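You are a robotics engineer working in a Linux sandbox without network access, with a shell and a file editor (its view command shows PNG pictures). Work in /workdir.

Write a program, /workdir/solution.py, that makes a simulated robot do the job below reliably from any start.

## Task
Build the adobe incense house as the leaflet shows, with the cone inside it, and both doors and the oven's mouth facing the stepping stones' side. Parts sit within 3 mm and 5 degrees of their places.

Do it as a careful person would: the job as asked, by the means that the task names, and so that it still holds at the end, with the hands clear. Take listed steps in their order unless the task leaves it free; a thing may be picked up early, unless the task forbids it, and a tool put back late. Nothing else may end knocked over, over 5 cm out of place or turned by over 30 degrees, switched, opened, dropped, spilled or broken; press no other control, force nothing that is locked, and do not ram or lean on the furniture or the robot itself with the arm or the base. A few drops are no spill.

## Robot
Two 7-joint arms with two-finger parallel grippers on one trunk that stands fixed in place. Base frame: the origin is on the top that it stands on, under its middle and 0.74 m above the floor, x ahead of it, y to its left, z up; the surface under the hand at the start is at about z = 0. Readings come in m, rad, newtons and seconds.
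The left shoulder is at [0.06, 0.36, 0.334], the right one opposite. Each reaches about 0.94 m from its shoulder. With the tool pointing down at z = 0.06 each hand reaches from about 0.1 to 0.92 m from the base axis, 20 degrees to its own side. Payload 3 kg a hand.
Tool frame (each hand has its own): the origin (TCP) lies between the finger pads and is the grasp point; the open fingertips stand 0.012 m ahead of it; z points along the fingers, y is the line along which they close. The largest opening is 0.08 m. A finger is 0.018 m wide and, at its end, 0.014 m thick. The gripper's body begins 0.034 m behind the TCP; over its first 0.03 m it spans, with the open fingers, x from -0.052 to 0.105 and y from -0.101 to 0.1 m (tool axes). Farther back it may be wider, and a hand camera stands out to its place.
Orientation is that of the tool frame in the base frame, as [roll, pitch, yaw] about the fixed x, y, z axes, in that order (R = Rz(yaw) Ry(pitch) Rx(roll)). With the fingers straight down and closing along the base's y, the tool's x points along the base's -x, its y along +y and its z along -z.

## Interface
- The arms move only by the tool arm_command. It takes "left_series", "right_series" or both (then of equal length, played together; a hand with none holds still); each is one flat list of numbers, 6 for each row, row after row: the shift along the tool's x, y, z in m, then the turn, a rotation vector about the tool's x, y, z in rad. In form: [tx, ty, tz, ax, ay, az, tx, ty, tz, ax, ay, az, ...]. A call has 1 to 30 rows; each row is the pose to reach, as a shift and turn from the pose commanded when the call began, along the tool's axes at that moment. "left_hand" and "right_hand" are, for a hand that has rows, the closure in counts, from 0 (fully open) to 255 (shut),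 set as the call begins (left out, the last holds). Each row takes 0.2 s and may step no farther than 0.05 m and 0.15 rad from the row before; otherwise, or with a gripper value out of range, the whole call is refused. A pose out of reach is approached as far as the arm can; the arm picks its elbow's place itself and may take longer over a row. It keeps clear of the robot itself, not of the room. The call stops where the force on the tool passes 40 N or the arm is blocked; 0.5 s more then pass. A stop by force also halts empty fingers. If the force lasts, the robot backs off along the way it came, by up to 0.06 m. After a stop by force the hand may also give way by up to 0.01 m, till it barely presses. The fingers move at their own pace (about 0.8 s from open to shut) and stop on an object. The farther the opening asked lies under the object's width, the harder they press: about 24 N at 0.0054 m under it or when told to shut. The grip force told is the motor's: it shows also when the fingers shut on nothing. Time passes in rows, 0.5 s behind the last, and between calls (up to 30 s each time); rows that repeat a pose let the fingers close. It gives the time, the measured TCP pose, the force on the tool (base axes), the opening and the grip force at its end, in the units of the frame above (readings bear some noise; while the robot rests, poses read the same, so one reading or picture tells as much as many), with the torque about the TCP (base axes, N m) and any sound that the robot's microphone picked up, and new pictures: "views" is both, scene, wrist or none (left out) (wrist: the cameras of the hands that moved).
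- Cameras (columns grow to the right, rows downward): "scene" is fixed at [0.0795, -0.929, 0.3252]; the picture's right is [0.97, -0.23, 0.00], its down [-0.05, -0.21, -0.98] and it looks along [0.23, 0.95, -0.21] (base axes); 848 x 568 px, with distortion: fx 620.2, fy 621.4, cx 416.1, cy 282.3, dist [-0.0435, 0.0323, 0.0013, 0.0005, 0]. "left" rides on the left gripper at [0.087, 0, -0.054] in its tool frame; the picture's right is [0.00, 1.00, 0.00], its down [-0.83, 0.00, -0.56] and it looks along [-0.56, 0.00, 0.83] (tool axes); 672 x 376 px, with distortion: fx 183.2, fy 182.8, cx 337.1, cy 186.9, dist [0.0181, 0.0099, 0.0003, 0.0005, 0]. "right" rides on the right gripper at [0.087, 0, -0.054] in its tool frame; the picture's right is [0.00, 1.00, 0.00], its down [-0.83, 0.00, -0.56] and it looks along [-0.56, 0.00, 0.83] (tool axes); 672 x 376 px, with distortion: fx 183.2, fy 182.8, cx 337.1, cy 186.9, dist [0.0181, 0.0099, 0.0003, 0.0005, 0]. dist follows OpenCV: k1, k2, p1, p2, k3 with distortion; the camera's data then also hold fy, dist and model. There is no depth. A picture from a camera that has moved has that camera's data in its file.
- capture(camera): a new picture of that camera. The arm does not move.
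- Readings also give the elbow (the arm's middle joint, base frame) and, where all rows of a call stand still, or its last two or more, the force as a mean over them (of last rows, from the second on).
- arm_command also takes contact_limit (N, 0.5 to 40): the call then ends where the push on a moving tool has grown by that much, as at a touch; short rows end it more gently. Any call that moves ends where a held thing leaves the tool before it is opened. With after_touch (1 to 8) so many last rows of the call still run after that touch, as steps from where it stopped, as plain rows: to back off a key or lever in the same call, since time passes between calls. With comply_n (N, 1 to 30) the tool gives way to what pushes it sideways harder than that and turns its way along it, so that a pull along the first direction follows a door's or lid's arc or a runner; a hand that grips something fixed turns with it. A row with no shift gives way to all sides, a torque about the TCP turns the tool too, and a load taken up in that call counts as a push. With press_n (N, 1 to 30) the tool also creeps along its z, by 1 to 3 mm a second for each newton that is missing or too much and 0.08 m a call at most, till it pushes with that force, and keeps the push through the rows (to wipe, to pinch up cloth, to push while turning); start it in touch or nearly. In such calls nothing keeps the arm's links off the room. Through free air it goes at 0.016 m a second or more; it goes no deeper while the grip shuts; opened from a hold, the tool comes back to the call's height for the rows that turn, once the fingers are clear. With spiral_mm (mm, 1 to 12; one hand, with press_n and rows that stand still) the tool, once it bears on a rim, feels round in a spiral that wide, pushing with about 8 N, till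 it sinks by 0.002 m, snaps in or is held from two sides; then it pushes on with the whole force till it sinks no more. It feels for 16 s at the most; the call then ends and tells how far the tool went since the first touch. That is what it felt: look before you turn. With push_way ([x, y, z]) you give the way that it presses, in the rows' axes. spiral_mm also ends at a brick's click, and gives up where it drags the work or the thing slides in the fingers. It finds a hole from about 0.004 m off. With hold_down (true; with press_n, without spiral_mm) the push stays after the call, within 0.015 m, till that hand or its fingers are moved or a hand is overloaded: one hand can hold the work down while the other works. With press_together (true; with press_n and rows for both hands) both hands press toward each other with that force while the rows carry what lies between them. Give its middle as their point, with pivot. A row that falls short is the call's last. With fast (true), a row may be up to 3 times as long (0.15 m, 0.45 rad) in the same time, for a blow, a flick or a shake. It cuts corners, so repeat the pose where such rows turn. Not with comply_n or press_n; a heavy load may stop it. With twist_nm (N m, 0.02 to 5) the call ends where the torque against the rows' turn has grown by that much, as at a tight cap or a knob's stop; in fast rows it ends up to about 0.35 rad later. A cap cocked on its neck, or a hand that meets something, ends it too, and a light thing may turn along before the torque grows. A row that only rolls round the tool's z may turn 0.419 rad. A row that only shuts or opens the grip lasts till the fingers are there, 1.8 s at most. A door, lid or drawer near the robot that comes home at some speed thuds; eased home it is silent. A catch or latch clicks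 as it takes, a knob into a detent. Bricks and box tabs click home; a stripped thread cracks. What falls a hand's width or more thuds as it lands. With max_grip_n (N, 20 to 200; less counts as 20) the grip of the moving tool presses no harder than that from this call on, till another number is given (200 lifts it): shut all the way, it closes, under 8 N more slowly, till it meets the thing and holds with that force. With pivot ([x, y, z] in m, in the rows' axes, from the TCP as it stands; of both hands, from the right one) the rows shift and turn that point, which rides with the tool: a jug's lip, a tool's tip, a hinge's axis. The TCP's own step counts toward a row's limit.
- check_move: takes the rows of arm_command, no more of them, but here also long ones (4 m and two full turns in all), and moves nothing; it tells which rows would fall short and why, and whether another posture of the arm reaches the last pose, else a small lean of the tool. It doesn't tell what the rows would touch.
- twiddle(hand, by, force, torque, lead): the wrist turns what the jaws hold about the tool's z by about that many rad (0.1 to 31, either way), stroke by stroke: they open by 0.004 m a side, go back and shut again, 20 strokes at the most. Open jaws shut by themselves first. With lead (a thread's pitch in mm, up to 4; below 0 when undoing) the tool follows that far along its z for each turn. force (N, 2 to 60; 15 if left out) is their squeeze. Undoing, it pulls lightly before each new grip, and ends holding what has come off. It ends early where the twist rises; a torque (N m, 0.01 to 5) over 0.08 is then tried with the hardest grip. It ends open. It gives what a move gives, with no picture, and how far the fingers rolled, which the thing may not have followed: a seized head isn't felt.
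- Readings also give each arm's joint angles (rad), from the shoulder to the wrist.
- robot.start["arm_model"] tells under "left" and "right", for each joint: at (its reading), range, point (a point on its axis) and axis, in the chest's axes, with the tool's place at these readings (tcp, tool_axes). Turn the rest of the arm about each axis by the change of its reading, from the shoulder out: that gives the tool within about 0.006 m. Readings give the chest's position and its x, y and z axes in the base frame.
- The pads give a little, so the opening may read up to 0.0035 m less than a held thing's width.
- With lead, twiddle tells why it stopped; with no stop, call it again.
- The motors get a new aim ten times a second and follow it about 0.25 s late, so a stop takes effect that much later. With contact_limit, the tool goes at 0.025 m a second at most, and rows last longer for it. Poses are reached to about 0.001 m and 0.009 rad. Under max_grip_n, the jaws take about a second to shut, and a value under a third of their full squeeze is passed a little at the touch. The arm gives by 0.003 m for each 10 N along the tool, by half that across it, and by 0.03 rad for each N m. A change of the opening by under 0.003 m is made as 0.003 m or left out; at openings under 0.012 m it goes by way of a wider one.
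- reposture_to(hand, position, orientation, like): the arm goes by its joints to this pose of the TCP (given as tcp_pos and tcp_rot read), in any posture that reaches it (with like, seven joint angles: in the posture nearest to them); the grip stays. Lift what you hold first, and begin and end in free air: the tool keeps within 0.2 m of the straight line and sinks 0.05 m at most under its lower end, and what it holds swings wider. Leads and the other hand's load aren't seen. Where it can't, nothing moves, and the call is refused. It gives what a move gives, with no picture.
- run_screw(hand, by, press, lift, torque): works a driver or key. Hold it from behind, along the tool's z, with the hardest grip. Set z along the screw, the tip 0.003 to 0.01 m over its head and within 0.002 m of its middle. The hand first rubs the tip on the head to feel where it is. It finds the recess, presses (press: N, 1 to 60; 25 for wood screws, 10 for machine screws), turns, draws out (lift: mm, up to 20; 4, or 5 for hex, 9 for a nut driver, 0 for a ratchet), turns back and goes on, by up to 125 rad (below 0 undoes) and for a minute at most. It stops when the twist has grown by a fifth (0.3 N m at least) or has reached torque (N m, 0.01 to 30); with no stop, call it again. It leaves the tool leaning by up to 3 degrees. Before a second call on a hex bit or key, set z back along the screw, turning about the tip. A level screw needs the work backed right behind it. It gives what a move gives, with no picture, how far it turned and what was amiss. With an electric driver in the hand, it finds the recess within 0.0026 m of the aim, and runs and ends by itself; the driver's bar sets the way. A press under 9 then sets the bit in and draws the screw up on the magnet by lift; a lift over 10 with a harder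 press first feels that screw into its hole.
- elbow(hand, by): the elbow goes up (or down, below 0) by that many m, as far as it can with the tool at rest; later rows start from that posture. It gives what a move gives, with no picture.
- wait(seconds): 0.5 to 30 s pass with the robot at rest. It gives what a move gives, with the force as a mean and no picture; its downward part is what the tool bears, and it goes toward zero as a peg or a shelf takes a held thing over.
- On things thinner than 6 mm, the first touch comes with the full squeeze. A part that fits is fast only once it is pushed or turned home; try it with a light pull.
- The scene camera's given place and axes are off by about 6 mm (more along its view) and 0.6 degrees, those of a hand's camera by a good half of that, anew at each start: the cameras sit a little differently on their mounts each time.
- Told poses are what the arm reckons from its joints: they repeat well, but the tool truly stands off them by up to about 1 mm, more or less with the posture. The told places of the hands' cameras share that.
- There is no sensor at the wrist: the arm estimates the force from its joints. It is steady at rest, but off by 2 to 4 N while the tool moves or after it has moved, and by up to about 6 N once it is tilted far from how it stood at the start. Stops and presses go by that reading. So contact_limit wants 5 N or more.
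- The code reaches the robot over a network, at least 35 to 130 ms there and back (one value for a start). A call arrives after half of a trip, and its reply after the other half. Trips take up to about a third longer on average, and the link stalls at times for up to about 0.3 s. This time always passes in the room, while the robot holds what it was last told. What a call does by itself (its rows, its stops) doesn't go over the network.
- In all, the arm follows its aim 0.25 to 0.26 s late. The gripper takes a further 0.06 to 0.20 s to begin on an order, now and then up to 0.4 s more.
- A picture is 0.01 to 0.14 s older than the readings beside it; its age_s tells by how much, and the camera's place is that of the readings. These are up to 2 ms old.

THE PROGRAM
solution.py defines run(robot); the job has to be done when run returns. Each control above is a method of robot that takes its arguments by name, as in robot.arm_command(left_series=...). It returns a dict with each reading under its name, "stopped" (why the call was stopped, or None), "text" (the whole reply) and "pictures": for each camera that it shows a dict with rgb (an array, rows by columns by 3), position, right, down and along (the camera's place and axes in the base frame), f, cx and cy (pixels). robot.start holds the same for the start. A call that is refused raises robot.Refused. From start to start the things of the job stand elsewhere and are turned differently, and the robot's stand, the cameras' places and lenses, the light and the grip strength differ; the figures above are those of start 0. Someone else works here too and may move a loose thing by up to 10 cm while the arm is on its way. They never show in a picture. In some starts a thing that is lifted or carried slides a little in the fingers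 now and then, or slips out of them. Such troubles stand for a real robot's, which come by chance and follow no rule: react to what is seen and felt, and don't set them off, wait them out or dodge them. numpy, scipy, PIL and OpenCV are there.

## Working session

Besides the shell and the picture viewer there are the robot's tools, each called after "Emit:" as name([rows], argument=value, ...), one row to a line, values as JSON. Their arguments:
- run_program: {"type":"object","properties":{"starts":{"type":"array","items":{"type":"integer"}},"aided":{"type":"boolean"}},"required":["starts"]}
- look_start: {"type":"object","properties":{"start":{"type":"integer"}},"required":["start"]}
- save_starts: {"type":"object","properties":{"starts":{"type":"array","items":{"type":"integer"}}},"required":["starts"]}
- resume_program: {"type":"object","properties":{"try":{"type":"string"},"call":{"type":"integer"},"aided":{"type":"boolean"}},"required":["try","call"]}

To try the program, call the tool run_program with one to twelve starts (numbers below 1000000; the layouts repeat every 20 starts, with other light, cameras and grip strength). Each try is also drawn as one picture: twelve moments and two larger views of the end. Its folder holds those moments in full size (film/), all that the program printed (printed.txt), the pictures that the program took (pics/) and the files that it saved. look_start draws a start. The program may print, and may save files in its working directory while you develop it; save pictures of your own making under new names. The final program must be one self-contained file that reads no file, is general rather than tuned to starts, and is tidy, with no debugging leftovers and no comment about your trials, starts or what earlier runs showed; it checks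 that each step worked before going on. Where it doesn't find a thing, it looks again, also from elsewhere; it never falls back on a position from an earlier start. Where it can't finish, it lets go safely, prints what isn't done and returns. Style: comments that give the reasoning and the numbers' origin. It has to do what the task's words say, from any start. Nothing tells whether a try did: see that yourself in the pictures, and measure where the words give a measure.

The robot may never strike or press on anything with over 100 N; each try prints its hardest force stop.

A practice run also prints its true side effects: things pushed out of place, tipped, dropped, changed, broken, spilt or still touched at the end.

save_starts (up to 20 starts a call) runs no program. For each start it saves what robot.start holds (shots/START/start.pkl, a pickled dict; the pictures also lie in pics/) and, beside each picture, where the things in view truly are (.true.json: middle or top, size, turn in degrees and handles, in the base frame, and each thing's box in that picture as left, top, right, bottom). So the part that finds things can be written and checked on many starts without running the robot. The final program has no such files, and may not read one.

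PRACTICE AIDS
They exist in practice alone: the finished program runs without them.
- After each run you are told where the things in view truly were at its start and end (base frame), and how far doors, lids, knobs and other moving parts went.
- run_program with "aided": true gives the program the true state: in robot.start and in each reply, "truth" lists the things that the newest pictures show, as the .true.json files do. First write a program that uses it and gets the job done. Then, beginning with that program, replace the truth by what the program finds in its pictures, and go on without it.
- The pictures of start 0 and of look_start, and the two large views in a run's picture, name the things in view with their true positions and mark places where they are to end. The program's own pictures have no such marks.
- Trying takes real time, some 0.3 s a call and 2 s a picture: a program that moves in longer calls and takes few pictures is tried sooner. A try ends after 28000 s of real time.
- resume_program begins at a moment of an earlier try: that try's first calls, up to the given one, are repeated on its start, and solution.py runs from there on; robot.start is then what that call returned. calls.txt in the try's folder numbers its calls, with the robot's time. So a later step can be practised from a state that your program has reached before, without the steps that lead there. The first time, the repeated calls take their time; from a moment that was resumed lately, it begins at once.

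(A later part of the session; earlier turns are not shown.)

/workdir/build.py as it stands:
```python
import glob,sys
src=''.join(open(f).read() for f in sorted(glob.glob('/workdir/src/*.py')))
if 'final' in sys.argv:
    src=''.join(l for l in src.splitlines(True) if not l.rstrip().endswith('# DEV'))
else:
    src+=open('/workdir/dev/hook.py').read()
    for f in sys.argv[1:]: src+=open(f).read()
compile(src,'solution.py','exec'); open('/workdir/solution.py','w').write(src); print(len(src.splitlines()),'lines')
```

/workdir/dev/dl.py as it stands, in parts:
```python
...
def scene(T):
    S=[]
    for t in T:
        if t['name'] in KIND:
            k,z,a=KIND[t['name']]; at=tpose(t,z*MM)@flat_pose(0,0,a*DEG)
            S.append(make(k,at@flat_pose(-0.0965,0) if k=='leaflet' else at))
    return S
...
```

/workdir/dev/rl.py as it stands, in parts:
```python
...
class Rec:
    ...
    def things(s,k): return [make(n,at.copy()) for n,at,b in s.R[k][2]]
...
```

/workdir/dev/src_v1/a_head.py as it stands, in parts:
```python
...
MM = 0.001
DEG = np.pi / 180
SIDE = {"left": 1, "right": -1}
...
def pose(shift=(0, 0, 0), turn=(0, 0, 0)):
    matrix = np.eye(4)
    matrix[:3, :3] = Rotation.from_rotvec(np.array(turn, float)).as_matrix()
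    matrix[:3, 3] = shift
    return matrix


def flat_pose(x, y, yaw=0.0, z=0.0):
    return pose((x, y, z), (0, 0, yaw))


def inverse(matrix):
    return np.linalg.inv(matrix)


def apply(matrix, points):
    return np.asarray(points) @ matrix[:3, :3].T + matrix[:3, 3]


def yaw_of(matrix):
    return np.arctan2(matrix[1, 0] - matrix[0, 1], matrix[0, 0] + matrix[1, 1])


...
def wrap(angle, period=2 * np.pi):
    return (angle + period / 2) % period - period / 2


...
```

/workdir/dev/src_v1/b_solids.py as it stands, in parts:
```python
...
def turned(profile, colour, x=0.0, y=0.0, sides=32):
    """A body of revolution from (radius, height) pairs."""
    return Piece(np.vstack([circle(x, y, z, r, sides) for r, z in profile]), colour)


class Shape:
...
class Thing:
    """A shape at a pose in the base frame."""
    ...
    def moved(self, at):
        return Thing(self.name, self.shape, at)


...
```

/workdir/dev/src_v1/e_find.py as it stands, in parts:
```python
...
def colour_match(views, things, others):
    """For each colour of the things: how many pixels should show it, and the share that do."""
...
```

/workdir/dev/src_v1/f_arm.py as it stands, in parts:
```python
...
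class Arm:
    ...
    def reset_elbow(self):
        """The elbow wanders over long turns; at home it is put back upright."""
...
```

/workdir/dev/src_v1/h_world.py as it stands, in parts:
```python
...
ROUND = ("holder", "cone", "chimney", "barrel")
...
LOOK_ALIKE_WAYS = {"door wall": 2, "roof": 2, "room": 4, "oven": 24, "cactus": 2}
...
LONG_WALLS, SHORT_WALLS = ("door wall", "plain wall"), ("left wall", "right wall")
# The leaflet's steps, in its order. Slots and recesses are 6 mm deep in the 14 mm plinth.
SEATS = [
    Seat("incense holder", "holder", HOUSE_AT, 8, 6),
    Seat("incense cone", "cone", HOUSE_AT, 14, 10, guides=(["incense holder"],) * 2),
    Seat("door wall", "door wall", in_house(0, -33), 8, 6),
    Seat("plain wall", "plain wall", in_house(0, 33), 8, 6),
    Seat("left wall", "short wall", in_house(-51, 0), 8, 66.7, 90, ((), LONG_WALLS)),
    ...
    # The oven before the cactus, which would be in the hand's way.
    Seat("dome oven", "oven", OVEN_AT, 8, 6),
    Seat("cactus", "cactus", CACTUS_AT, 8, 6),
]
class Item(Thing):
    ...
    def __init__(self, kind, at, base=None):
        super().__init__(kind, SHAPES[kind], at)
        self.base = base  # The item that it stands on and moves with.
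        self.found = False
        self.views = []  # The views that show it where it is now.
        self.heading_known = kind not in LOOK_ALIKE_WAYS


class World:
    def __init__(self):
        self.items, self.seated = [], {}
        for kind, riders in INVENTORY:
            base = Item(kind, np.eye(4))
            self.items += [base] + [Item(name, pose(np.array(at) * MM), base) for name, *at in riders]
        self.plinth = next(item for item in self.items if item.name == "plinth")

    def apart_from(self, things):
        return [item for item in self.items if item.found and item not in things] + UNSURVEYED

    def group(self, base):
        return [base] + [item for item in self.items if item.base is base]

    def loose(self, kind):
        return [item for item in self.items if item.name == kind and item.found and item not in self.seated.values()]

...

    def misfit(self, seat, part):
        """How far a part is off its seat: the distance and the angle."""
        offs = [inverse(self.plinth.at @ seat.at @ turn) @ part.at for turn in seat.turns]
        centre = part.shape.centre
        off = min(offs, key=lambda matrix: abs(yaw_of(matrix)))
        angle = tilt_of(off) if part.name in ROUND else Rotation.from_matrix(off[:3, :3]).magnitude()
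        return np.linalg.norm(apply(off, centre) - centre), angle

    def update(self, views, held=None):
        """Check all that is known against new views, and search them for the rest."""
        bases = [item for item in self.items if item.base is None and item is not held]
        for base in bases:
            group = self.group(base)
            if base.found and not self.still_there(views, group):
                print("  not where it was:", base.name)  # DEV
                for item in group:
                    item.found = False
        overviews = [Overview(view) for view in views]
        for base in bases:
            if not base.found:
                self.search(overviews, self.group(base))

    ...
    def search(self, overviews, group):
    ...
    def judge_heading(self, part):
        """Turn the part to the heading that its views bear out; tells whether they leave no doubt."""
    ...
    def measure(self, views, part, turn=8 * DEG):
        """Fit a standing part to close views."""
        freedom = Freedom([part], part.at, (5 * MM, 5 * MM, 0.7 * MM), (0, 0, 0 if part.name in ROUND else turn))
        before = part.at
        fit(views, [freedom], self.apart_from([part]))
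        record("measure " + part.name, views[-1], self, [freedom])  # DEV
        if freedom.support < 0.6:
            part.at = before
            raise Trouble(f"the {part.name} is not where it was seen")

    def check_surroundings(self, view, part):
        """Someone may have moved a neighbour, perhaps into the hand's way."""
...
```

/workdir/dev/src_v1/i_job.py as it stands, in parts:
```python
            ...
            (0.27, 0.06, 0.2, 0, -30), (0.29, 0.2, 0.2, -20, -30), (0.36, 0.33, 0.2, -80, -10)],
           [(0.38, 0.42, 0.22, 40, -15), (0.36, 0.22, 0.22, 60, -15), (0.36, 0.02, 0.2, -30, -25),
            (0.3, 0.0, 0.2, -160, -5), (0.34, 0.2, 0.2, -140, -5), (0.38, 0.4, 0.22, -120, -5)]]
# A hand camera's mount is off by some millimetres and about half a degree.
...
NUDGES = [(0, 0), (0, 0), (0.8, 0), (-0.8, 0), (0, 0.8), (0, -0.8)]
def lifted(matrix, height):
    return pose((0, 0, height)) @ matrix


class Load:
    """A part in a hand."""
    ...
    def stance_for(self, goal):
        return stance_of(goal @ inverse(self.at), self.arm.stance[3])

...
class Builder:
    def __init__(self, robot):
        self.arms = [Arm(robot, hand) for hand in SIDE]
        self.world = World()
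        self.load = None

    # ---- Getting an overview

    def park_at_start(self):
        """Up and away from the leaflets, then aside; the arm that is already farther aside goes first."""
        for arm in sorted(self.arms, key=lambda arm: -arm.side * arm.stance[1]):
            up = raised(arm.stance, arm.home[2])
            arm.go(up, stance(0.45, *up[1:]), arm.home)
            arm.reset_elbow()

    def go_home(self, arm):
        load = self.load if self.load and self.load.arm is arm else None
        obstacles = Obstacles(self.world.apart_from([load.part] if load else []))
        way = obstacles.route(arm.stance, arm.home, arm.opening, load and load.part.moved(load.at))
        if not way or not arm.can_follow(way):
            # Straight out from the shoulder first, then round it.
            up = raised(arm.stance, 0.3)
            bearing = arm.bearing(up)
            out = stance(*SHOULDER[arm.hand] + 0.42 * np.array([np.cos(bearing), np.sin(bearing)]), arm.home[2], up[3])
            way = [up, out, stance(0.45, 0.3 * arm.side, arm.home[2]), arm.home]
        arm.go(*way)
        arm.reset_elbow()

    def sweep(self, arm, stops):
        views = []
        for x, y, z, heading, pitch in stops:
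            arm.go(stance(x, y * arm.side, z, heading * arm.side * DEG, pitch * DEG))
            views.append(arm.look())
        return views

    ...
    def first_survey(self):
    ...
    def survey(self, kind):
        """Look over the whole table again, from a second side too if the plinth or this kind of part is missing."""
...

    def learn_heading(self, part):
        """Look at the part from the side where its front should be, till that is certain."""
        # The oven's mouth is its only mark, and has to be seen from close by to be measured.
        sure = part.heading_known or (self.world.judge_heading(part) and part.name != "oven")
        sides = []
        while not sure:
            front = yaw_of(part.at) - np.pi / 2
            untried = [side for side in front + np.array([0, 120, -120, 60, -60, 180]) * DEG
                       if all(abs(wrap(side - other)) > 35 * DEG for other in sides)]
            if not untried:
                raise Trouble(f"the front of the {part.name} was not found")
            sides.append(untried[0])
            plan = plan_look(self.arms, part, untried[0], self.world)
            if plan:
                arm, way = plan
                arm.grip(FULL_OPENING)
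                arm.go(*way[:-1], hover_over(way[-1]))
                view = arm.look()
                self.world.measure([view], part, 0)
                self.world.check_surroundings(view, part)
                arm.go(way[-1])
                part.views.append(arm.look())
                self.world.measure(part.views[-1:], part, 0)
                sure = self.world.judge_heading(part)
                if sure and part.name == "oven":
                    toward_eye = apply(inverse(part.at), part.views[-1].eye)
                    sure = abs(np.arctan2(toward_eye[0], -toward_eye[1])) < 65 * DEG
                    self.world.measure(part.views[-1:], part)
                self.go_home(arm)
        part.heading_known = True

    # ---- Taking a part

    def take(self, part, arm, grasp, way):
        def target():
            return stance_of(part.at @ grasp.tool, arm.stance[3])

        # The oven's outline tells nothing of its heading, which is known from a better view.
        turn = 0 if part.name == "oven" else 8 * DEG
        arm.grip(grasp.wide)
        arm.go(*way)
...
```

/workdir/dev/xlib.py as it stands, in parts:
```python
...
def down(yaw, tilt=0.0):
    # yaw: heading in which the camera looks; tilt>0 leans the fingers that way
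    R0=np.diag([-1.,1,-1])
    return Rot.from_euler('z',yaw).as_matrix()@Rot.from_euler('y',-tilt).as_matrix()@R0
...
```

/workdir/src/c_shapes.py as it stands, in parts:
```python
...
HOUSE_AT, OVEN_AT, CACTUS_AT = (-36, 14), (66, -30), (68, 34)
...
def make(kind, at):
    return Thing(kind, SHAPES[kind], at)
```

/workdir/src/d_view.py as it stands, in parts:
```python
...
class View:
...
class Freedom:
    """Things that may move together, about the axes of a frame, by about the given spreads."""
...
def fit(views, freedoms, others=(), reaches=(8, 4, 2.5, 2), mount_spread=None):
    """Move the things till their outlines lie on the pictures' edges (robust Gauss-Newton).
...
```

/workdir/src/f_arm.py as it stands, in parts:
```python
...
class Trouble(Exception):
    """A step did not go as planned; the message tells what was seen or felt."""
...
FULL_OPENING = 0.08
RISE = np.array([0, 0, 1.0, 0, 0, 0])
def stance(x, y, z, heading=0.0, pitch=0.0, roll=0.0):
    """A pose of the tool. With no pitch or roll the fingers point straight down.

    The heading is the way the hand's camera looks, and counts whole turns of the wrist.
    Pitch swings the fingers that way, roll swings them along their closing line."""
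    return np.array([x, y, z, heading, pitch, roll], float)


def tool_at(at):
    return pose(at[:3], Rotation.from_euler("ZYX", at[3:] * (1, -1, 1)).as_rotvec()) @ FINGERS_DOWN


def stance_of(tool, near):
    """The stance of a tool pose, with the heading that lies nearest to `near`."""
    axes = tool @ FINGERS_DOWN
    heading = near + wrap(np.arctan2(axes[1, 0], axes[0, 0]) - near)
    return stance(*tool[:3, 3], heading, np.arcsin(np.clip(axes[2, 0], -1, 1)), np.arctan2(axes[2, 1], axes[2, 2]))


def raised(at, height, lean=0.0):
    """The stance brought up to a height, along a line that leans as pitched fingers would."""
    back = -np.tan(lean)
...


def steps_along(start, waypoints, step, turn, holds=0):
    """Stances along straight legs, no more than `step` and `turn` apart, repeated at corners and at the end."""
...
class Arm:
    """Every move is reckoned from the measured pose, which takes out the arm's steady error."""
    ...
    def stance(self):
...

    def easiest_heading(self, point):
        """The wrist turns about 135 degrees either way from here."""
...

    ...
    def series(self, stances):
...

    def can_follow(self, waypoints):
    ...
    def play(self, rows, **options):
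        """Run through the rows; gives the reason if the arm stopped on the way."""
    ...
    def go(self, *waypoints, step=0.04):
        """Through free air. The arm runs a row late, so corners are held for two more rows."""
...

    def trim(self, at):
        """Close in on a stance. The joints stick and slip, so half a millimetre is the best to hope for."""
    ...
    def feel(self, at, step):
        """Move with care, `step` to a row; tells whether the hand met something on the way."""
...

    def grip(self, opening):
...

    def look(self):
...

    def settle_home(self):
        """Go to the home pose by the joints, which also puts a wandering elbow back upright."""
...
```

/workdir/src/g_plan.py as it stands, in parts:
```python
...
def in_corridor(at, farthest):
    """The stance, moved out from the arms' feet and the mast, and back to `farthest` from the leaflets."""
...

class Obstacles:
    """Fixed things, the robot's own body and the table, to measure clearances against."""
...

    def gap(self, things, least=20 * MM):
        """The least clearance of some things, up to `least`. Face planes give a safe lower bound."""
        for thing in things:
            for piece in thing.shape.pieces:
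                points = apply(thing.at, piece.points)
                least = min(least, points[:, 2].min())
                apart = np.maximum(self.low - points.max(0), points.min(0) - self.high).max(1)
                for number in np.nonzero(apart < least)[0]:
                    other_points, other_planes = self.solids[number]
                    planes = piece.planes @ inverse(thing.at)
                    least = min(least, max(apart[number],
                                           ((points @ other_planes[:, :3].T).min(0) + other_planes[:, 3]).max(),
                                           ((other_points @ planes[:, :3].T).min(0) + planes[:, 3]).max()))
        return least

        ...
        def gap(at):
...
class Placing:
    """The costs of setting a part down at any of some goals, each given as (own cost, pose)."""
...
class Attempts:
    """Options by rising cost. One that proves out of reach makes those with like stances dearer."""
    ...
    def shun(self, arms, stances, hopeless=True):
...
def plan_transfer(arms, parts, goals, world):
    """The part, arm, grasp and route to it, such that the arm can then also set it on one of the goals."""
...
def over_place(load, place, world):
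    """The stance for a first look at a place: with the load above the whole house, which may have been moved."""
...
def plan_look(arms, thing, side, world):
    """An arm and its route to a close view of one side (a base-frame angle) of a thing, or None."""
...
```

```bash
cd /workdir && python3 - <<'E'
def sub(f,a,b):
    s=open(f).read(); assert s.count(a)==1,(f,a,s.count(a)); open(f,'w').write(s.replace(a,b))
f='src/h_world.py'
sub(f,'''Slots and recesses are 6 mm deep in the 14 mm plinth.''','''In the 14 mm plinth the slots are 6 mm deep, the round recesses 7 mm.''')
sub(f,'"holder", HOUSE_AT, 8, 6)','"holder", HOUSE_AT, 7, 7)')
sub(f,'"cone", HOUSE_AT, 14, 10,','"cone", HOUSE_AT, 15, 8,')
sub(f,'OVEN_AT, 8, 6)','OVEN_AT, 7, 7)')
sub(f,'CACTUS_AT, 8, 6)','CACTUS_AT, 7, 7)')
sub(f,'''        self.found = False
        self.views''','''        self.level = at[2, 3]  # The height of what it stands on.
        self.found = False
        self.failures = {}  # Extra costs of the holds (arm, grasp) that have gone wrong.
        self.views''')
sub(f,'''        self.items, self.seated = [], {}
''','''        self.items, self.seated, self.views = [], {}, []
''')
sub(f,'''    def misfit(self, seat, part):''','''    def goals(self, seat):
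        return [(0, self.goal(seat) @ turn) for turn in seat.turns]

    def is_bare(self, views, part, at):
        """Whether the views show nothing but table where the part would stand, and round it."""
        radius = part.shape.radius / MM + 12
        patch = Thing("patch", Shape([turned([(radius, 0), (radius, 0.5)], "table", sides=12)]), at)
        area, share = colour_match(views, [patch], self.apart_from([]))["table"]
        print(f"     bare {show(at)} {area:.0f} {share:.2f}")  # DEV
        return area > 100 and share > 0.8

    def free_spots(self, part, seat):
        """Goals (cost, pose) on open table; turned as in the house, the part is easiest to take on from there."""
        obstacles = Obstacles(self.apart_from([]))
        radius = part.shape.radius / MM
        probe = Shape([turned([(radius, 0), (radius, 10)], "", sides=12)])
        ranked = []
        for x, y in itertools.product(np.arange(0.2, 0.45, 0.02), np.arange(-0.32, 0.46, 0.02)):
            room = obstacles.gap([Thing("probe", probe, flat_pose(x, y))], 70 * MM, table=False)
            if room > 25 * MM:
                ranked.append(((70 * MM - room) / (20 * MM) + np.hypot(x - 0.32, y / 2) / 0.08, x, y))
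        spots = []
        for cost, x, y in sorted(ranked):
            if len(spots) < 7 and all(np.hypot(x - a, y - b) > 0.07 for _, a, b in spots):
                spots += [(cost, x, y)] * self.is_bare(self.views, part, flat_pose(x, y))
        yaw = yaw_of(self.goal(seat))
        return [(cost + abs(turn) / 45 * (part.name in LOOK_ALIKE_WAYS), flat_pose(x, y, yaw + turn * DEG))
                for cost, x, y in spots for turn in range(-180, 180, 30)]

    def misfit(self, seat, part):''')
sub(f,'''        bases = [item for item in self.items if item.base is None and item is not held]
''','''        self.views = views
        bases = [item for item in self.items if item.base is None and item is not held]
''')
sub(f,'''        freedom = Freedom([part], part.at, (5 * MM, 5 * MM, 0.7 * MM), (0, 0, 0 if part.name in ROUND else turn))
        before = part.at
''','''        before = part.at
        part.at = pose((0, 0, part.level - before[2, 3])) @ before
        freedom = Freedom([part], part.at, (5 * MM, 5 * MM, 0.7 * MM), (0, 0, 0 if part.name in ROUND else turn))
''')
sub('src/g_plan.py','''    def gap(self, things, least=20 * MM):''','''    def gap(self, things, least=20 * MM, table=True):''')
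sub('src/g_plan.py','''                least = min(least, points[:, 2].min())
''','''                if table:
                    least = min(least, points[:, 2].min())
''')
sub(f,'''        area, share = colour_match(views, [patch], self.apart_from([]))["table"]''','''        area, share = colour_match(views, [patch], self.apart_from([])).get("table", (0, 0))''')
sub(f,"* self.is_bare(self.views, part, flat_pose(x, y))","* int(self.is_bare(self.views, part, flat_pose(x, y)))")

f='src/i_job.py'
s=open(f).read()
s=s.replace('''           [(0.38, 0.42, 0.22, 40, -15), (0.36, 0.22, 0.22, 60, -15), (0.36, 0.02, 0.2, -30, -25),
            (0.3, 0.0, 0.2, -160, -5), (0.34, 0.2, 0.2, -140, -5), (0.38, 0.4, 0.22, -120, -5)]]''','''           [(0.38, 0.45, 0.24, 150, -5), (0.38, 0.25, 0.22, 110, -5), (0.36, 0.22, 0.22, 50, -15),
            (0.36, 0.02, 0.2, -30, -25), (0.3, 0.0, 0.2, -140, -5), (0.36, 0.2, 0.2, -110, -5)]]''')
s=s.replace("arm.reset_elbow()","arm.settle_home()")
a=s.index("    def go_home(self, arm):"); b=s.index("    def sweep(")
s=s[:a]+'''    def load_of(self, arm):
        return self.load if self.load and self.load.arm is arm else None

    def find_way(self, arm, end, onward=()):
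        """A route that is clear of all things and that the arm can follow, and go on from; or None."""
        load = self.load_of(arm)
        obstacles = Obstacles(self.world.apart_from([load.part] if load else []))
        routes = obstacles.routes(arm.stance, end, arm.opening, load and load.part.moved(load.at))
        return next((way for way in itertools.islice(routes, 4) if arm.can_follow(way + list(onward))), None)

    def go_home(self, arm):
        way = self.find_way(arm, arm.home)
        if not way:
            # From above the leaflets the joints can take their own way.
            way = [raised(arm.stance, 0.14), in_corridor(raised(arm.stance, 0.2), 0.36)]
            way.append(raised(way[-1], arm.home[2]))
        arm.go(*way)
        arm.settle_home()

'''+s[b:]
a=s.index("    def learn_heading(self, part):"); 
s=s[:a]+'''    def learn_heading(self, part):
        """Look at the part from the side where its front should be, till that is certain; tells whether it is."""
        # The oven's mouth is its only mark, and has to be seen from close by to be measured.
        sure = part.heading_known or (self.world.judge_heading(part) and part.name != "oven")
        sides = []
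        while not sure:
            front = yaw_of(part.at) - np.pi / 2
            untried = [side for side in front + np.array([0, 120, -120, 60, -60, 180]) * DEG
                       if all(abs(wrap(side - other)) > 35 * DEG for other in sides)]
            if not untried:
                return False
            sides.append(untried[0])
            plan = plan_look(self.arms, part, untried[0], self.world)
            if plan:
                arm, way = plan
                arm.grip(FULL_OPENING)
                arm.go(*way[:-1])
                view = arm.look()
                self.world.measure([view], part, 0)
                self.world.check_surroundings(view, part)
                if arm.feel(way[-1], 5 * MM):
                    raise Trouble(f"the hand met something beside the {part.name}")
                part.views.append(arm.look())
                self.world.measure(part.views[-1:], part, 0)
                sure = self.world.judge_heading(part)
                if sure and part.name == "oven":
                    toward_eye = apply(inverse(part.at), part.views[-1].eye)
                    sure = abs(np.arctan2(toward_eye[0], -toward_eye[1])) < 65 * DEG
                    self.world.measure(part.views[-1:], part)
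                arm.go(way[-2])
                self.go_home(arm)
        part.heading_known = True
        return True

    # ---- Taking a part

    def fetch(self, seat):
        """Take a part for the seat; failing a hold that serves there, one to set it aside with."""
        world = self.world
        parts = world.loose(seat.kind)
        if not parts or not world.plinth.found:
            raise Trouble(f"the {seat.kind if world.plinth.found else 'plinth'} was not found")
        plan = all(map(self.learn_heading, parts)) and plan_transfer(self.arms, parts, world.goals(seat), world)
        plan = plan or plan_transfer(self.arms, parts, world.free_spots(parts[0], seat), world)
        if not plan:
            raise Trouble(f"no arm can take the {seat.kind} where it stands")
        self.take(*plan)

    def take(self, part, arm, grasp, way):
        def target():
            return stance_of(part.at @ grasp.tool, arm.stance[3])

        # The oven's outline tells nothing of its heading, which is known from a better view.
        turn = 0 if part.name == "oven" else 8 * DEG
        arm.grip(grasp.wide)
        arm.go(*way)
        view = arm.look()
        self.world.measure([view], part, turn)
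        self.world.check_surroundings(view, part)
        part.failures[arm, grasp] = part.failures.get((arm, grasp), 0) + 1.5
        hover = grasp.hover(target())
        if not arm.can_follow([hover, target(), target() + 12 * MM * RISE, hover]):
            raise Trouble(f"the {part.name} is out of the {arm.hand} arm's reach")
        self.lean = grasp.lean
        arm.go(hover)
        if arm.feel(target(), 5 * MM):
            raise Trouble(f"the hand met something on its way down to the {part.name}")
        self.world.measure([view, arm.look()], part, turn)
        arm.trim(target())
        # Closing centres the part between the pads; the rest of the offset stays.
        off = (inverse(arm.tool) @ part.at @ grasp.tool)[:3, 3] * (1, 0, 1)
        arm.grip(0)
        print("   grip", part.name, arm.opening, arm.reply[arm.hand + "_grip_force"], arm.reply[arm.hand + "_wrist_force"])  # DEV
        # The pads give by up to 3.5 mm.
        if not -4.5 * MM < arm.opening - grasp.width < 2 * MM:
            raise Trouble(f"the fingers closed to {arm.opening / MM:.1f} mm on the {part.name}")
        self.load = Load(part, arm, grasp, pose(off) @ inverse(grasp.tool))
        part.base, part.views = None, []
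        arm.go(arm.stance + 12 * MM * RISE, step=4 * MM)
        arm.go(grasp.hover(arm.stance), step=20 * MM)
        self.lean = 0.0

    # ---- Setting a part down

    def carry(self, goals):
        """Bring the load over the easiest of some goals; gives that goal's number, or None if none is in reach."""
        load, arm = self.load, self.load.arm
        placing = Placing(goals, Obstacles(self.world.apart_from([load.part])))
        options = list(placing.options(arm, inverse(load.at), load.grasp.loose))
        attempts = Attempts([cost + abs(place[3] - arm.stance[3]) / np.pi for cost, _, place in options], 12)
        for attempt in attempts:
            _, number, place = options[attempt]
            way = self.find_way(arm, over_place(load, place, self.world), [place])
            if way:
                arm.go(*way)
                return number
            attempts.shun([arm] * len(options), [option[2] for option in options])
        return None

    def measure_house(self, view, seat, freedom):
        """Fit the house and one part (by its freedom) to a view, then each guide of the seat by itself."""
        world, part = self.world, freedom.things[0]
        house = [item for item in world.group(world.plinth) if item is not part]
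        whole = Freedom(house, world.plinth.at, (3 * MM, 3 * MM, 1 * MM), np.array([0.3, 0.3, 2]) * DEG)
        others = world.apart_from(house + [part])
        fit([view], [whole, freedom], others)
        record("house " + seat.name, view, world, [whole, freedom])  # DEV
        if whole.support < 0.6:
            raise Trouble("the plinth is not where it was seen")
        guides = [world.seated[name] for name in sorted({name for names in seat.guides for name in names})]
        if guides:
            own = [Freedom([guide], guide.at, (0.4 * MM, 0.4 * MM, 0), (0, 0, 0.4 * DEG)) for guide in guides]
            fit([view], own, world.apart_from(guides), (2.5, 2))
            record("guides " + seat.name, None, world, own)  # DEV

    def line_up(self, seat=None):
        """Measure how the load lies in the hand, and where its seat is; gives the view."""
        load = self.load
        view = load.arm.look()
        freedom = load.freedom()
        if seat:
            self.measure_house(view, seat, freedom)
        else:
            fit([view], [freedom], self.world.apart_from([load.part]))
            record("hand " + load.part.name, view, self.world, [freedom])  # DEV
        if freedom.support < 0.5:
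            raise Trouble(f"the {load.part.name} does not lie in the hand as it should")
        load.at = inverse(load.arm.tool) @ load.part.at
        print("     in hand", show(load.at @ load.grasp.tool))  # DEV
        return view

    def seat_load(self, seat, turn):
        load, arm, world = self.load, self.load.arm, self.world

        def over_seat(height, nudge=(0, 0)):
            return load.stance_for(lifted(world.goal(seat), height) @ flat_pose(*np.array(nudge) * MM) @ turn)

        self.line_up(seat)
        height = seat.depth + 4 * MM
        arm.go(raised(over_seat(height), arm.stance[2]))
        if arm.feel(over_seat(height), 5 * MM):
            raise Trouble(f"the {seat.name} met something above its place")
        for nudge in NUDGES:
            self.line_up(seat)
            arm.trim(over_seat(height, nudge))
            arm.feel(over_seat(-1 * MM, nudge), 1.5 * MM)
            left = arm.stance[2] - over_seat(0)[2]
            print(f"   lowered {seat.name}: {left / MM:.1f} mm left")  # DEV
            if left < 2 * MM:
                return
            height = left + 3 * MM
            arm.go(over_seat(height, nudge), step=2 * MM)
        raise Trouble(f"the {seat.name} does not go in")

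    def let_go(self):
        load, arm = self.load, self.load.arm
        load.part.at = arm.tool @ load.at
        load.part.level = load.part.at[2, 3]
        load.part.failures = {}
        arm.grip(load.grasp.loose)
        self.load = None
        arm.go(arm.stance + 40 * MM * RISE, step=5 * MM)

    def set_aside(self, seat):
        """Stand the load on open table, to be taken anew."""
        load, arm, part = self.load, self.load.arm, self.load.part
        goals = self.world.free_spots(part, seat)
        number = self.carry(goals)
        if number is None:
            raise Trouble(f"there is no free spot for the {part.name}")
        goal = goals[number][1]
        if not self.world.is_bare([self.line_up()], part, goal):
            raise Trouble(f"something is on the spot meant for the {part.name}")
        arm.feel(load.stance_for(lifted(goal, -1.5 * MM)), 4 * MM)
        if arm.stance[2] - load.stance_for(goal)[2] > 3 * MM:
            raise Trouble(f"the {part.name} met something above the table")
        self.let_go()
        part.at, part.level = flat_pose(*part.at[:2, 3], yaw_of(part.at)), 0.0
        part.heading_known &= part.name != "oven"
        part.views = [arm.look()]
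        self.world.measure(part.views, part, 0 if part.name == "oven" else 8 * DEG)
        self.go_home(arm)

    def check_seat(self, arm, seat, part):
        spin = 0 if part.name in ROUND else 2
        freedom = Freedom([part], part.at @ pose(part.shape.centre), [1.5 * MM] * 3, np.array([1.5, 1.5, spin]) * DEG)
        self.measure_house(arm.look(), seat, freedom)
        distance, angle = self.world.misfit(seat, part)
        print(f"   seated {seat.name}: {distance / MM:.1f} mm {angle / DEG:.1f} deg", show(inverse(self.world.plinth.at @ seat.at) @ part.at))  # DEV
        if freedom.support < 0.5 or distance > 2.5 * MM or angle > 4 * DEG:
            print("   DOUBT", seat.name)  # DEV
        part.base = self.world.plinth
        self.world.seated[seat.name] = part

    # ---- One step of the leaflet

    def install(self, seat):
        for _ in range(3):
            if not self.load:
                self.fetch(seat)
            arm, part = self.load.arm, self.load.part
            number = self.carry(self.world.goals(seat)) if part.heading_known else None
            if number is not None:
                self.seat_load(seat, seat.turns[number])
                self.let_go()
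                self.check_seat(arm, seat, part)
                self.go_home(arm)
                return
            self.set_aside(seat)
        raise Trouble(f"no arm can bring the {seat.name} to its place")

    def withdraw(self, arm):
        """Back out of wherever the hand is and go home, with the load if it is still there."""
        load = self.load_of(arm)
        if load and arm.opening < load.grasp.width - 4.5 * MM:
            print(f"The {load.part.name} has slipped out of the fingers.")
            load.part.found, self.load, load = False, None, None
        if np.linalg.norm(arm.stance[:3] - arm.home[:3]) > 0.02:
            if not load and arm.reply[arm.hand + "_grip_force"] > 5:
                arm.grip(min(arm.opening + 8 * MM, FULL_OPENING))
            if arm.stance[2] < 0.17:
                low = arm.stance + 12 * MM * RISE
                arm.go(low, raised(low, max(0.11, low[2] + 0.02), self.lean), step=8 * MM)
            self.lean = 0.0
            self.go_home(arm)

    def build(self):
        self.park_at_start()
        self.first_survey()
        for seat in SEATS:
            print("==", seat.name, self.arms[0].reply["time_s"], self.arms[1].reply["time_s"])  # DEV
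            for attempt in range(4):
                try:
                    if attempt:
                        for arm in self.arms:
                            self.withdraw(arm)
                        self.survey(seat.kind)
                    self.install(seat)
                    break
                except Trouble as trouble:
                    print(f"TROUBLE {seat.name}: {trouble}; looking again")
            else:
                raise Trouble(f"the {seat.name} is not in its place")


def run(robot):
    builder = Builder(robot)
    try:
        builder.build()
    except Trouble as trouble:
        print("Not done:", trouble)
'''
s=s.replace('''        self.load = None

    # ---- Getting''','''        self.load = None
        self.lean = 0.0  # Of the line along which a hand has come down.

    # ---- Getting''')
open(f,'w').write(s)
E
cat > dev/hook.py <<'E'


# ---------------- development only
import pickle, time, traceback, builtins, re
np.set_printoptions(precision=2, suppress=True, linewidth=200)
RECORDS = []
def show(a):
    a = np.asarray(a)
    v = np.r_[a[:3, 3] * 1000, Rotation.from_matrix(a[:3, :3]).as_rotvec() / DEG] if a.ndim == 2 else np.r_[a[:3] * 1000, a[3:] / DEG]
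    return "[" + " ".join(f"{x:.1f}" for x in v) + "]"
def show_check(hand, rows, reply):
    t = reply[hand + " hand would fall short"]; m = re.search(r"\(row (\d+): ([^;]*); ([^;]*)", t)
    print("   check:", hand, f"{m.group(1)}/{len(rows)}", show(rows[int(m.group(1)) - 1]), m.group(2), m.group(3)) if m else print("   check:", t)
def record(tag, view, world, freedoms):
    print("    ", tag, f"#{view.number}" if view is not None else "", *[f"| {f.things[0].name} {f.seen:.0f} {f.support:.2f} {show(f.total)}" for f in freedoms])
    if view is not None:
        RECORDS.append((tag, view.number, [(i.name, i.at.copy(), None if i.base is None else i.base.name) for i in world.items if i.found], [[i.name for i in f.things] for f in freedoms]))
LOG = []
def print(*a):
    LOG.append(" ".join(str(x) for x in a))
VIEWS = []
_view_init = View.__init__
def _init(self, reply, hand, mount):
    _view_init(self, reply, hand, mount)
    self.number = len(VIEWS)
    r = dict(reply); p = dict(r["pictures"][hand]); p["rgb"] = cv2.imencode(".png", p["rgb"])[1]; r["pictures"] = {hand: p}
    VIEWS.append((hand, r))
View.__init__ = _init
_Builder_init = Builder.__init__
def _binit(self, robot):
    _Builder_init(self, robot); globals()["B"] = self
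Builder.__init__ = _binit
CALLS = []
class Spy:
    def __init__(self, robot): self._r = robot
    def __getattr__(self, name):
        f = getattr(self._r, name)
        if name in ("start", "Refused"): return f
        def g(**k):
            r = f(**k); CALLS.append((name, len(LOG), k, {a: b for a, b in r.items() if a != "pictures"}))
            if r.get("stopped") or any("sound" in a or "heard" in a for a in r): print("      call", len(CALLS), name, r.get("stopped"), [(a, r[a]) for a in r if "sound" in a or "heard" in a])
            return r
        return g
_run = run
def run(robot):
    t0 = time.time()
    try:
        _run(Spy(robot))
    except Exception:
        print("CRASH " + traceback.format_exc())
    finally:
        pickle.dump((VIEWS, RECORDS, {a.hand: (a.mount.told, a.mount.error) for a in B.arms}), open("rec.pkl", "wb"))
        pickle.dump(CALLS, open("calls.pkl", "wb"))
        open("log.txt", "w").write("\n".join(LOG) + "\n")
        builtins.print("real", round(time.time() - t0), "cpu", round(time.process_time()), "seated", len(B.world.seated), "troubles", sum("TROUBLE" in l for l in LOG), [l[:80] for l in LOG if l.startswith(("Not done", "CRASH"))])
E
cat > dev/plan_dry.py <<'E'

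def dry(robot, T, arms):
    w = World(); S = scene(T)
    for it in w.items:
        m = [t for t in S if t.name == it.name]
        if m: it.at = m[0].at; it.found = True; S.remove(m[0])
    w.is_bare = lambda views, part, at: at[1, 3] > -0.27
    for seat in SEATS:
        parts = w.loose(seat.kind); t0 = time.time()
        if not parts: print("  missing", seat.kind); w.seated[seat.name] = make(seat.kind, w.goal(seat)); continue
        p = plan_transfer(arms, parts, w.goals(seat), w)
        if not p:
            print("  NO DIRECT PLAN", seat.name, round(time.time() - t0))
            goals = w.free_spots(parts[0], seat); p = plan_transfer(arms, parts, goals, w)
            if not p: print("  NO PLAN AT ALL", seat.name)
            else:
                o = min(Placing(goals, Obstacles(w.apart_from([p[0]]))).options(p[1], p[2].tool, p[2].loose), key=lambda o: o[0]); p[0].at = goals[o[1]][1]
                p = plan_transfer(arms, parts, w.goals(seat), w)
                if not p: print("  NO SECOND PLAN", seat.name)
        part = p[0] if p else parts[0]
        part.at = w.goal(seat); part.base = w.plinth; w.seated[seat.name] = part
E
cat > dev/t17.py <<'E'
exec(open('/workdir/dev/dl.py').read())
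exec(open('/workdir/dev/hook.py').read().split('def record')[0])
exec(open('/workdir/dev/plan_dry.py').read())
class R:
    class Refused(Exception): pass
    def check_move(s,**k): return {}
LAY=pickle.load(open('dev/layouts.pkl','rb'))
for st in map(int,sys.argv[1:]):
    r=R(); r.start=pickle.load(open(f'shots/{st}/start.pkl','rb')); arms=[Arm(r,h) for h in SIDE]
    for a in arms:
        t=tool_at(a.home); a.reply=dict(a.reply); a.reply[a.hand+'_tcp_pos']=t[:3,3]; a.reply[a.hand+'_tcp_rot']=Rotation.from_matrix(t[:3,:3]).as_euler('xyz')
    print('==',st); t0=time.time(); dry(r,LAY[st],arms); print(round(time.time()-t0),'s',flush=True)
E
export OMP_NUM_THREADS=1 OPENBLAS_NUM_THREADS=1; python3 build.py; python3 dev/t17.py 0 2 4 6 8 10 12 14 16 18 > /tmp/a.txt 2>&1 & python3 dev/t17.py 1 3 5 7 9 11 13 15 17 19 > /tmp/b.txt 2>&1; wait; head -36 /tmp/a.txt; cat /tmp/a.txt /tmp/b.txt | grep -v "plan .* cost [0-5]\.[0-9] " | tail -n +2 | cut -c1-140
```

```text
1834 lines
== 0
  plan holder right cost 13.0 [186.0 329.0 23.2 161.0 24.0 0.0] [284.2 16.5 30.2 103.0 24.0 0.0] 9 5 0.18
  NO DIRECT PLAN incense cone 0
  NO PLAN AT ALL incense cone
  plan door wall right cost 0.4 [305.0 186.0 58.0 99.0 0.0 0.0] [251.3 17.6 57.0 88.0 0.0 0.0] 8 4 0.18
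  plan plain wall right cost 0.4 [348.0 193.0 58.0 99.0 0.0 0.0] [317.2 15.3 57.0 88.0 0.0 0.0] 8 4 0.18
  plan short wall left cost 0.7 [397.0 165.0 58.0 -81.0 0.0 0.0] [286.0 67.5 57.0 -2.0 0.0 0.0] 5 4 0.18
  plan short wall right cost 1.7 [385.0 236.0 58.0 99.0 0.0 0.0] [282.5 -34.5 57.0 -2.0 0.0 0.0] 8 4 0.18
  plan beam left cost 2.3 [283.9 -241.4 27.0 3.0 0.0 0.0] [334.1 40.8 67.0 -2.0 0.0 0.0] 8 4 0.18
  plan beam left cost 3.0 [285.9 -279.4 27.0 3.0 0.0 0.0] [332.3 -11.2 67.0 -2.0 0.0 0.0] 8 4 0.18
  plan beam left cost 4.5 [287.9 -317.4 27.0 3.0 0.0 0.0] [333.2 14.8 67.0 -2.0 0.0 0.0] 9 5 0.18
  plan roof right cost 15.4 [517.9 -309.5 25.7 -152.0 -36.0 0.0] [284.9 34.5 89.7 -92.0 -36.0 0.0] 4 5 0.18
  plan room left cost 1.1 [136.0 -136.0 33.5 35.0 0.0 0.0] [284.9 34.5 103.9 -92.0 0.0 0.0] 8 4 0.18
  plan chimney right cost 1.2 [131.0 103.0 19.0 97.0 0.0 0.0] [287.3 -10.6 89.4 88.0 0.0 0.0] 7 4 0.18
  plan oven left cost 4.9 [392.0 -131.0 23.2 -114.0 -12.0 0.0] [236.7 -83.9 30.2 -92.0 -12.0 0.0] 7 4 0.18
  plan cactus right cost 1.7 [411.0 53.0 54.0 -30.0 0.0 0.0] [300.6 -88.1 61.0 88.0 0.0 0.0] 7 4 0.18
9 s
== 2
  plan holder right cost 4.3 [174.0 99.0 20.5 29.0 0.0 0.0] [225.2 -94.5 27.5 28.0 0.0 0.0] 7 4 0.18
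  plan cone left cost 1.9 [110.0 -113.0 22.0 -1.0 0.0 0.0] [225.2 -94.5 37.0 -2.0 0.0 0.0] 8 3 0.18
  plan door wall left cost 0.8 [276.0 73.0 58.0 -91.0 0.0 0.0] [192.3 -93.4 57.0 -92.0 0.0 0.0] 6 4 0.18
  plan plain wall left cost 0.4 [320.0 73.0 58.0 -91.0 0.0 0.0] [258.2 -95.7 57.0 -92.0 0.0 0.0] 6 4 0.18
  plan short wall left cost 0.8 [364.0 37.0 58.0 -91.0 0.0 0.0] [227.0 -43.5 57.0 -2.0 0.0 0.0] 6 4 0.18
  plan short wall left cost 0.8 [365.0 109.0 58.0 -91.0 0.0 0.0] [223.5 -145.5 57.0 -2.0 0.0 0.0] 6 4 0.18
  plan beam left cost 4.0 [290.6 -328.0 27.0 -32.0 0.0 0.0] [275.1 -70.2 67.0 -2.0 0.0 0.0] 9 4 0.18
  plan beam left cost 5.1 [269.6 -360.0 27.0 -32.0 0.0 0.0] [273.3 -122.2 67.0 -2.0 0.0 0.0] 9 4 0.18
  plan beam right cost 10.1 [254.0 -394.8 30.2 -32.0 -36.0 0.0] [279.5 -96.4 70.2 -2.0 -36.0 0.0] 4 5 0.18
  plan roof left cost 3.1 [361.5 -287.2 22.5 -8.0 0.0 0.0] [225.9 -76.5 86.5 -2.0 0.0 0.0] 8 4 0.18
  plan room left cost 2.7 [377.0 -70.0 33.5 -6.0 0.0 0.0] [225.9 -76.5 103.9 -92.0 0.0 0.0] 7 4 0.18
  plan chimney left cost 5.7 [356.0 -396.0 20.7 -57.0 12.0 0.0] [228.3 -121.6 91.1 -107.0 12.0 0.0] 9 5 0.18
  NO DIRECT PLAN dome oven 0
  NO PLAN AT ALL dome oven
  NO DIRECT PLAN cactus 0
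  plan cactus right cost 10.9 [57.0 -130.0 55.7 120.0 -12.0 0.0] [320.0 260.0 55.7 -62.0 -12.0 0.0] 6 8 0.18
  plan cactus left cost 5.2 [320.0 260.0 55.7 -62.0 -12.0 0.0] [241.6 -199.1 62.7 -92.0 -12.0 0.0] 5 6 0.18
11 s
  plan holder right cost 13.0 [186.0 329.0 23.2 161.0 24.0 0.0] [284.2 16.5 30.2 103.0 24.0 0.0] 9 5 0.18
  NO DIRECT PLAN incense cone 0
  NO PLAN AT ALL incense cone
  plan roof right cost 15.4 [517.9 -309.5 25.7 -152.0 -36.0 0.0] [284.9 34.5 89.7 -92.0 -36.0 0.0] 4 5 0.18
9 s
== 2
  plan beam right cost 10.1 [254.0 -394.8 30.2 -32.0 -36.0 0.0] [279.5 -96.4 70.2 -2.0 -36.0 0.0] 4 5 0.18
  NO DIRECT PLAN dome oven 0
  NO PLAN AT ALL dome oven
  NO DIRECT PLAN cactus 0
  plan cactus right cost 10.9 [57.0 -130.0 55.7 120.0 -12.0 0.0] [320.0 260.0 55.7 -62.0 -12.0 0.0] 6 8 0.18
11 s
== 4
  plan beam left cost 9.2 [201.0 -263.6 29.7 -16.0 -24.0 0.0] [271.0 56.6 69.7 -7.0 -24.0 0.0] 8 5 0.18
  plan oven left cost 7.1 [356.0 -271.0 24.2 62.0 -24.0 -0.0] [162.2 -32.9 31.2 -127.0 -24.0 -0.0] 8 5 0.18
9 s
== 6
  plan room right cost 6.6 [201.0 294.0 36.2 110.0 24.0 -0.0] [328.2 90.8 106.6 94.0 24.0 -0.0] 8 4 0.18
  NO DIRECT PLAN dome oven 1
18 s
== 8
  plan door wall right cost 7.5 [268.0 274.0 58.0 -99.0 0.0 0.0] [248.1 -46.7 57.0 19.0 0.0 0.0] 8 5 0.18
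  plan oven right cost 9.2 [446.0 102.0 23.2 -5.0 12.0 -0.0] [348.2 -23.9 30.2 139.0 12.0 -0.0] 7 5 0.18
8 s
== 10
  plan roof right cost 6.5 [430.1 -252.9 25.2 96.0 -24.0 0.0] [191.6 72.7 89.2 18.0 -24.0 0.0] 5 5 0.18
9 s
== 12
  plan roof right cost 9.7 [407.2 -378.5 25.7 98.0 -36.0 0.0] [321.7 -31.4 89.7 -5.0 -36.0 0.0] 4 4 0.18
  plan oven left cost 9.3 [430.0 -96.0 24.2 -25.0 -24.0 -0.0] [267.4 -147.1 31.2 -155.0 -24.0 -0.0] 7 4 0.18
9 s
== 14
  plan oven left cost 6.9 [324.0 -286.0 23.2 -30.0 -12.0 0.0] [238.7 -58.9 30.2 -81.0 -12.0 0.0] 8 4 0.18
9 s
== 16
  plan door wall left cost 9.2 [388.0 279.0 59.7 59.0 -12.0 -0.0] [210.7 -44.4 58.7 -181.0 -12.0 -0.0] 5 6 0.18
  plan cactus left cost 6.9 [409.0 -48.0 55.7 -159.0 -12.0 0.0] [315.6 6.8 62.7 -1.0 -12.0 0.0] 7 5 0.18
10 s
== 18
  plan oven left cost 6.3 [460.0 -15.0 24.2 -112.0 -24.0 -0.0] [272.0 -1.8 31.2 44.0 -24.0 -0.0] 7 5 0.18
9 s
== 1
  NO DIRECT PLAN right beam 1
  plan beam left cost 6.4 [482.9 -83.8 13.0 -29.0 0.0 0.0] [286.5 -6.2 67.0 -59.0 0.0 0.0] 7 4 0.18
15 s
== 3
  plan oven left cost 10.8 [475.0 -65.0 24.7 -117.0 -36.0 0.0] [248.5 40.7 31.7 11.0 -36.0 0.0] 7 4 0.18
11 s
== 5
  plan roof left cost 11.3 [459.4 -220.7 25.2 -169.0 -24.0 0.0] [309.9 51.5 89.2 -2.0 -24.0 0.0] 8 5 0.18
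  plan oven left cost 7.2 [413.0 39.0 24.2 -19.0 -24.0 0.0] [261.7 -66.9 31.2 -92.0 -24.0 0.0] 6 4 0.18
9 s
== 7
  plan beam right cost 13.0 [228.8 -170.0 30.1 -0.0 -45.0 0.0] [178.4 27.1 70.1 84.0 -45.0 0.0] 5 4 0.18
  plan oven right cost 8.6 [362.0 -146.0 23.2 -48.0 12.0 -0.0] [269.5 -81.7 30.2 114.0 12.0 -0.0] 6 5 0.18
9 s
== 9
  plan oven left cost 8.5 [324.0 -386.0 23.2 -50.0 12.0 -0.0] [257.4 -158.3 30.2 50.0 12.0 -0.0] 9 4 0.18
10 s
== 11
  NO DIRECT PLAN middle beam 0
  plan beam left cost 9.4 [173.3 -223.9 29.7 18.0 -24.0 0.0] [335.2 356.9 15.7 4.0 -24.0 0.0] 8 6 0.18
11 s
== 13
  NO DIRECT PLAN left wall 0
  plan short wall left cost 11.0 [478.0 139.8 61.1 90.0 -45.0 -0.0] [265.0 142.8 52.1 29.0 -45.0 -0.0] 6 4 0.18
  NO DIRECT PLAN right wall 0
  NO PLAN AT ALL right wall
  plan roof right cost 9.4 [427.0 -399.1 25.7 87.0 -36.0 0.0] [294.9 -30.3 89.7 -1.0 -36.0 0.0] 4 5 0.18
  NO DIRECT PLAN upper room 0
13 s
== 15
  plan holder right cost 6.2 [71.0 219.0 23.2 106.0 24.0 -0.0] [279.7 39.9 30.2 107.0 24.0 -0.0] 8 4 0.18
  plan cone right cost 6.3 [246.0 349.0 23.7 -53.0 -12.0 -0.0] [279.7 39.9 38.7 -43.0 -12.0 -0.0] 9 5 0.18
  plan oven left cost 16.5 [380.0 -209.0 24.7 109.0 -36.0 -0.0] [213.9 -49.6 31.7 -163.0 -36.0 -0.0] 7 6 0.25
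  NO DIRECT PLAN cactus 0
  plan cactus right cost 8.9 [317.0 -275.0 56.7 35.0 -24.0 0.0] [360.0 -180.0 56.7 77.0 -24.0 0.0] 5 3 0.18
8 s
== 17
  plan cone right cost 6.9 [234.0 208.0 24.7 26.0 24.0 -0.0] [316.4 -63.8 39.7 -14.0 24.0 -0.0] 8 4 0.18
  NO DIRECT PLAN dome oven 1
  plan oven right cost 6.2 [425.0 -37.0 24.2 -25.0 -24.0 0.0] [200.0 100.0 24.2 -44.0 -24.0 0.0] 6 5 0.18
  plan cactus right cost 9.7 [476.0 -135.0 55.7 115.0 -12.0 -0.0] [338.2 -167.4 62.7 91.0 -12.0 -0.0] 6 3 0.18
11 s
== 19
  missing cone
  plan room left cost 9.0 [553.6 257.5 36.6 74.0 -45.0 0.0] [309.0 68.2 107.0 -90.0 -45.0 0.0] 5 5 0.18
  NO DIRECT PLAN chimney pot 1
  NO PLAN AT ALL chimney pot
  plan oven left cost 6.2 [397.0 -213.0 24.2 -94.0 24.0 0.0] [265.0 -46.0 31.2 45.0 24.0 0.0] 8 5 0.18
  plan cactus right cost 7.3 [456.0 60.0 56.7 -52.0 24.0 -0.0] [329.0 -48.0 63.7 90.0 24.0 -0.0] 7 5 0.18
7 s
```

```bash
cd /workdir && cat > dev/x3.py <<'E'

def _run(robot):
    b = Builder(robot); b.park_at_start()
    for a in b.arms:
        for s in (1, -1):
            p = np.array([0.36, 0.2 * a.side]); h0 = a.easiest_heading(p) - a.side * 33 * DEG
            a.go(stance(*p, 0.3, h0), stance(*p, 0.16, h0))
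            for k in range(1, 20):
                at = stance(*p, 0.16, h0 + s * k * 15 * DEG)
                rows = steps_along(stance(*p, 0.16, at[3] - s * 15 * DEG), [at], 0.04, 0.11, 2)
                a.reply = robot.arm_command(**a.series(rows)); r = a.reply
                miss = stance_of(a.tool, at[3]) - at
                print(a.hand, s * k * 15, r[a.hand + "_joint angles"], r[a.hand + "_elbow"], f"{miss[3] / DEG:.0f}", [v for kk, v in r.items() if "allow" in kk or "reach" in kk])
                if abs(miss[3]) > 0.05: break
            here = stance_of(a.tool, at[3])
            a.play(steps_along(here, [stance(*p, 0.3, h0)], 0.04, 0.11, 2))
            print("back", a.reply[a.hand + "_joint angles"])
            a.go(a.home); a.settle_home()
E
python3 build.py dev/x3.py
```

```text
1852 lines
```

Emit:
run_program(starts=[5], aided=true)

```text
start 5: the program ran to its end; ended at 192 s after 82 calls; force stops 0; side effects: none; picture: runs/013_start5/film.png
truly, at the start (base frame, m): clay yard plinth middle [0.294, -0.002, 0.007], turned -92.0 degrees; door wall middle [0.247, 0.264, 0.042], turned -86.0 degrees; plain wall middle [0.291, 0.268, 0.042], turned -86.0 degrees; short wall middle [0.332, 0.307, 0.042], turned -86.0 degrees; short wall middle [0.337, 0.235, 0.042], turned -86.0 degrees; roof beam middle [0.265, -0.145, 0.019], turned 2.0 degrees; roof beam middle [0.267, -0.183, 0.019], turned 2.0 degrees; roof beam middle [0.268, -0.221, 0.019], turned 2.0 degrees; flat roof middle [0.456, -0.204, 0.011], turned 101.0 degrees; upper room middle [0.407, 0.22, 0.016], turned -83.0 degrees; chimney pot middle [0.448, -0.032, 0.013], turned -1.0 degrees; incense holder middle [0.142, 0.111, 0.008], turned -7.0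 degrees; incense cone middle [0.514, 0.291, 0.016], turned -75.0 degrees; dome oven middle [0.413, 0.039, 0.02], turned -19.0 degrees; clay cactus middle [0.319, -0.273, 0.034], turned 10.0 degrees; adobe house leaflet middle [0.632, -0.008, 0.133], turned -92.0 degrees
truly, at the end (base frame, m): clay yard plinth middle [0.294, -0.002, 0.007], turned -92.0 degrees; door wall middle [0.247, 0.264, 0.042], turned -86.0 degrees; plain wall middle [0.291, 0.268, 0.042], turned -86.0 degrees; short wall middle [0.332, 0.307, 0.042], turned -86.0 degrees; short wall middle [0.337, 0.235, 0.042], turned -86.0 degrees; roof beam middle [0.265, -0.145, 0.019], turned 2.0 degrees; roof beam middle [0.267, -0.183, 0.019], turned 2.0 degrees; roof beam middle [0.268, -0.221, 0.019], turned 2.0 degrees; flat roof middle [0.456, -0.204, 0.011], turned 101.0 degrees; upper room middle [0.407, 0.22, 0.016], turned -83.0 degrees; chimney pot middle [0.448, -0.032, 0.013], turned -1.0 degrees; incense holder middle [0.142, 0.111, 0.008], turned -7.0 degrees; incense cone middle [0.514, 0.291, 0.016], turned -75.0 degrees; dome oven middle [0.413, 0.039, 0.02], turned -19.0 degrees; clay cactus middle [0.319, -0.273, 0.034], turned 10.0 degrees; candle middle [0.347, 0.709, 0.04], turned -90.0 degrees
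real 222 cpu 1 seated 0 troubles 0 []
```

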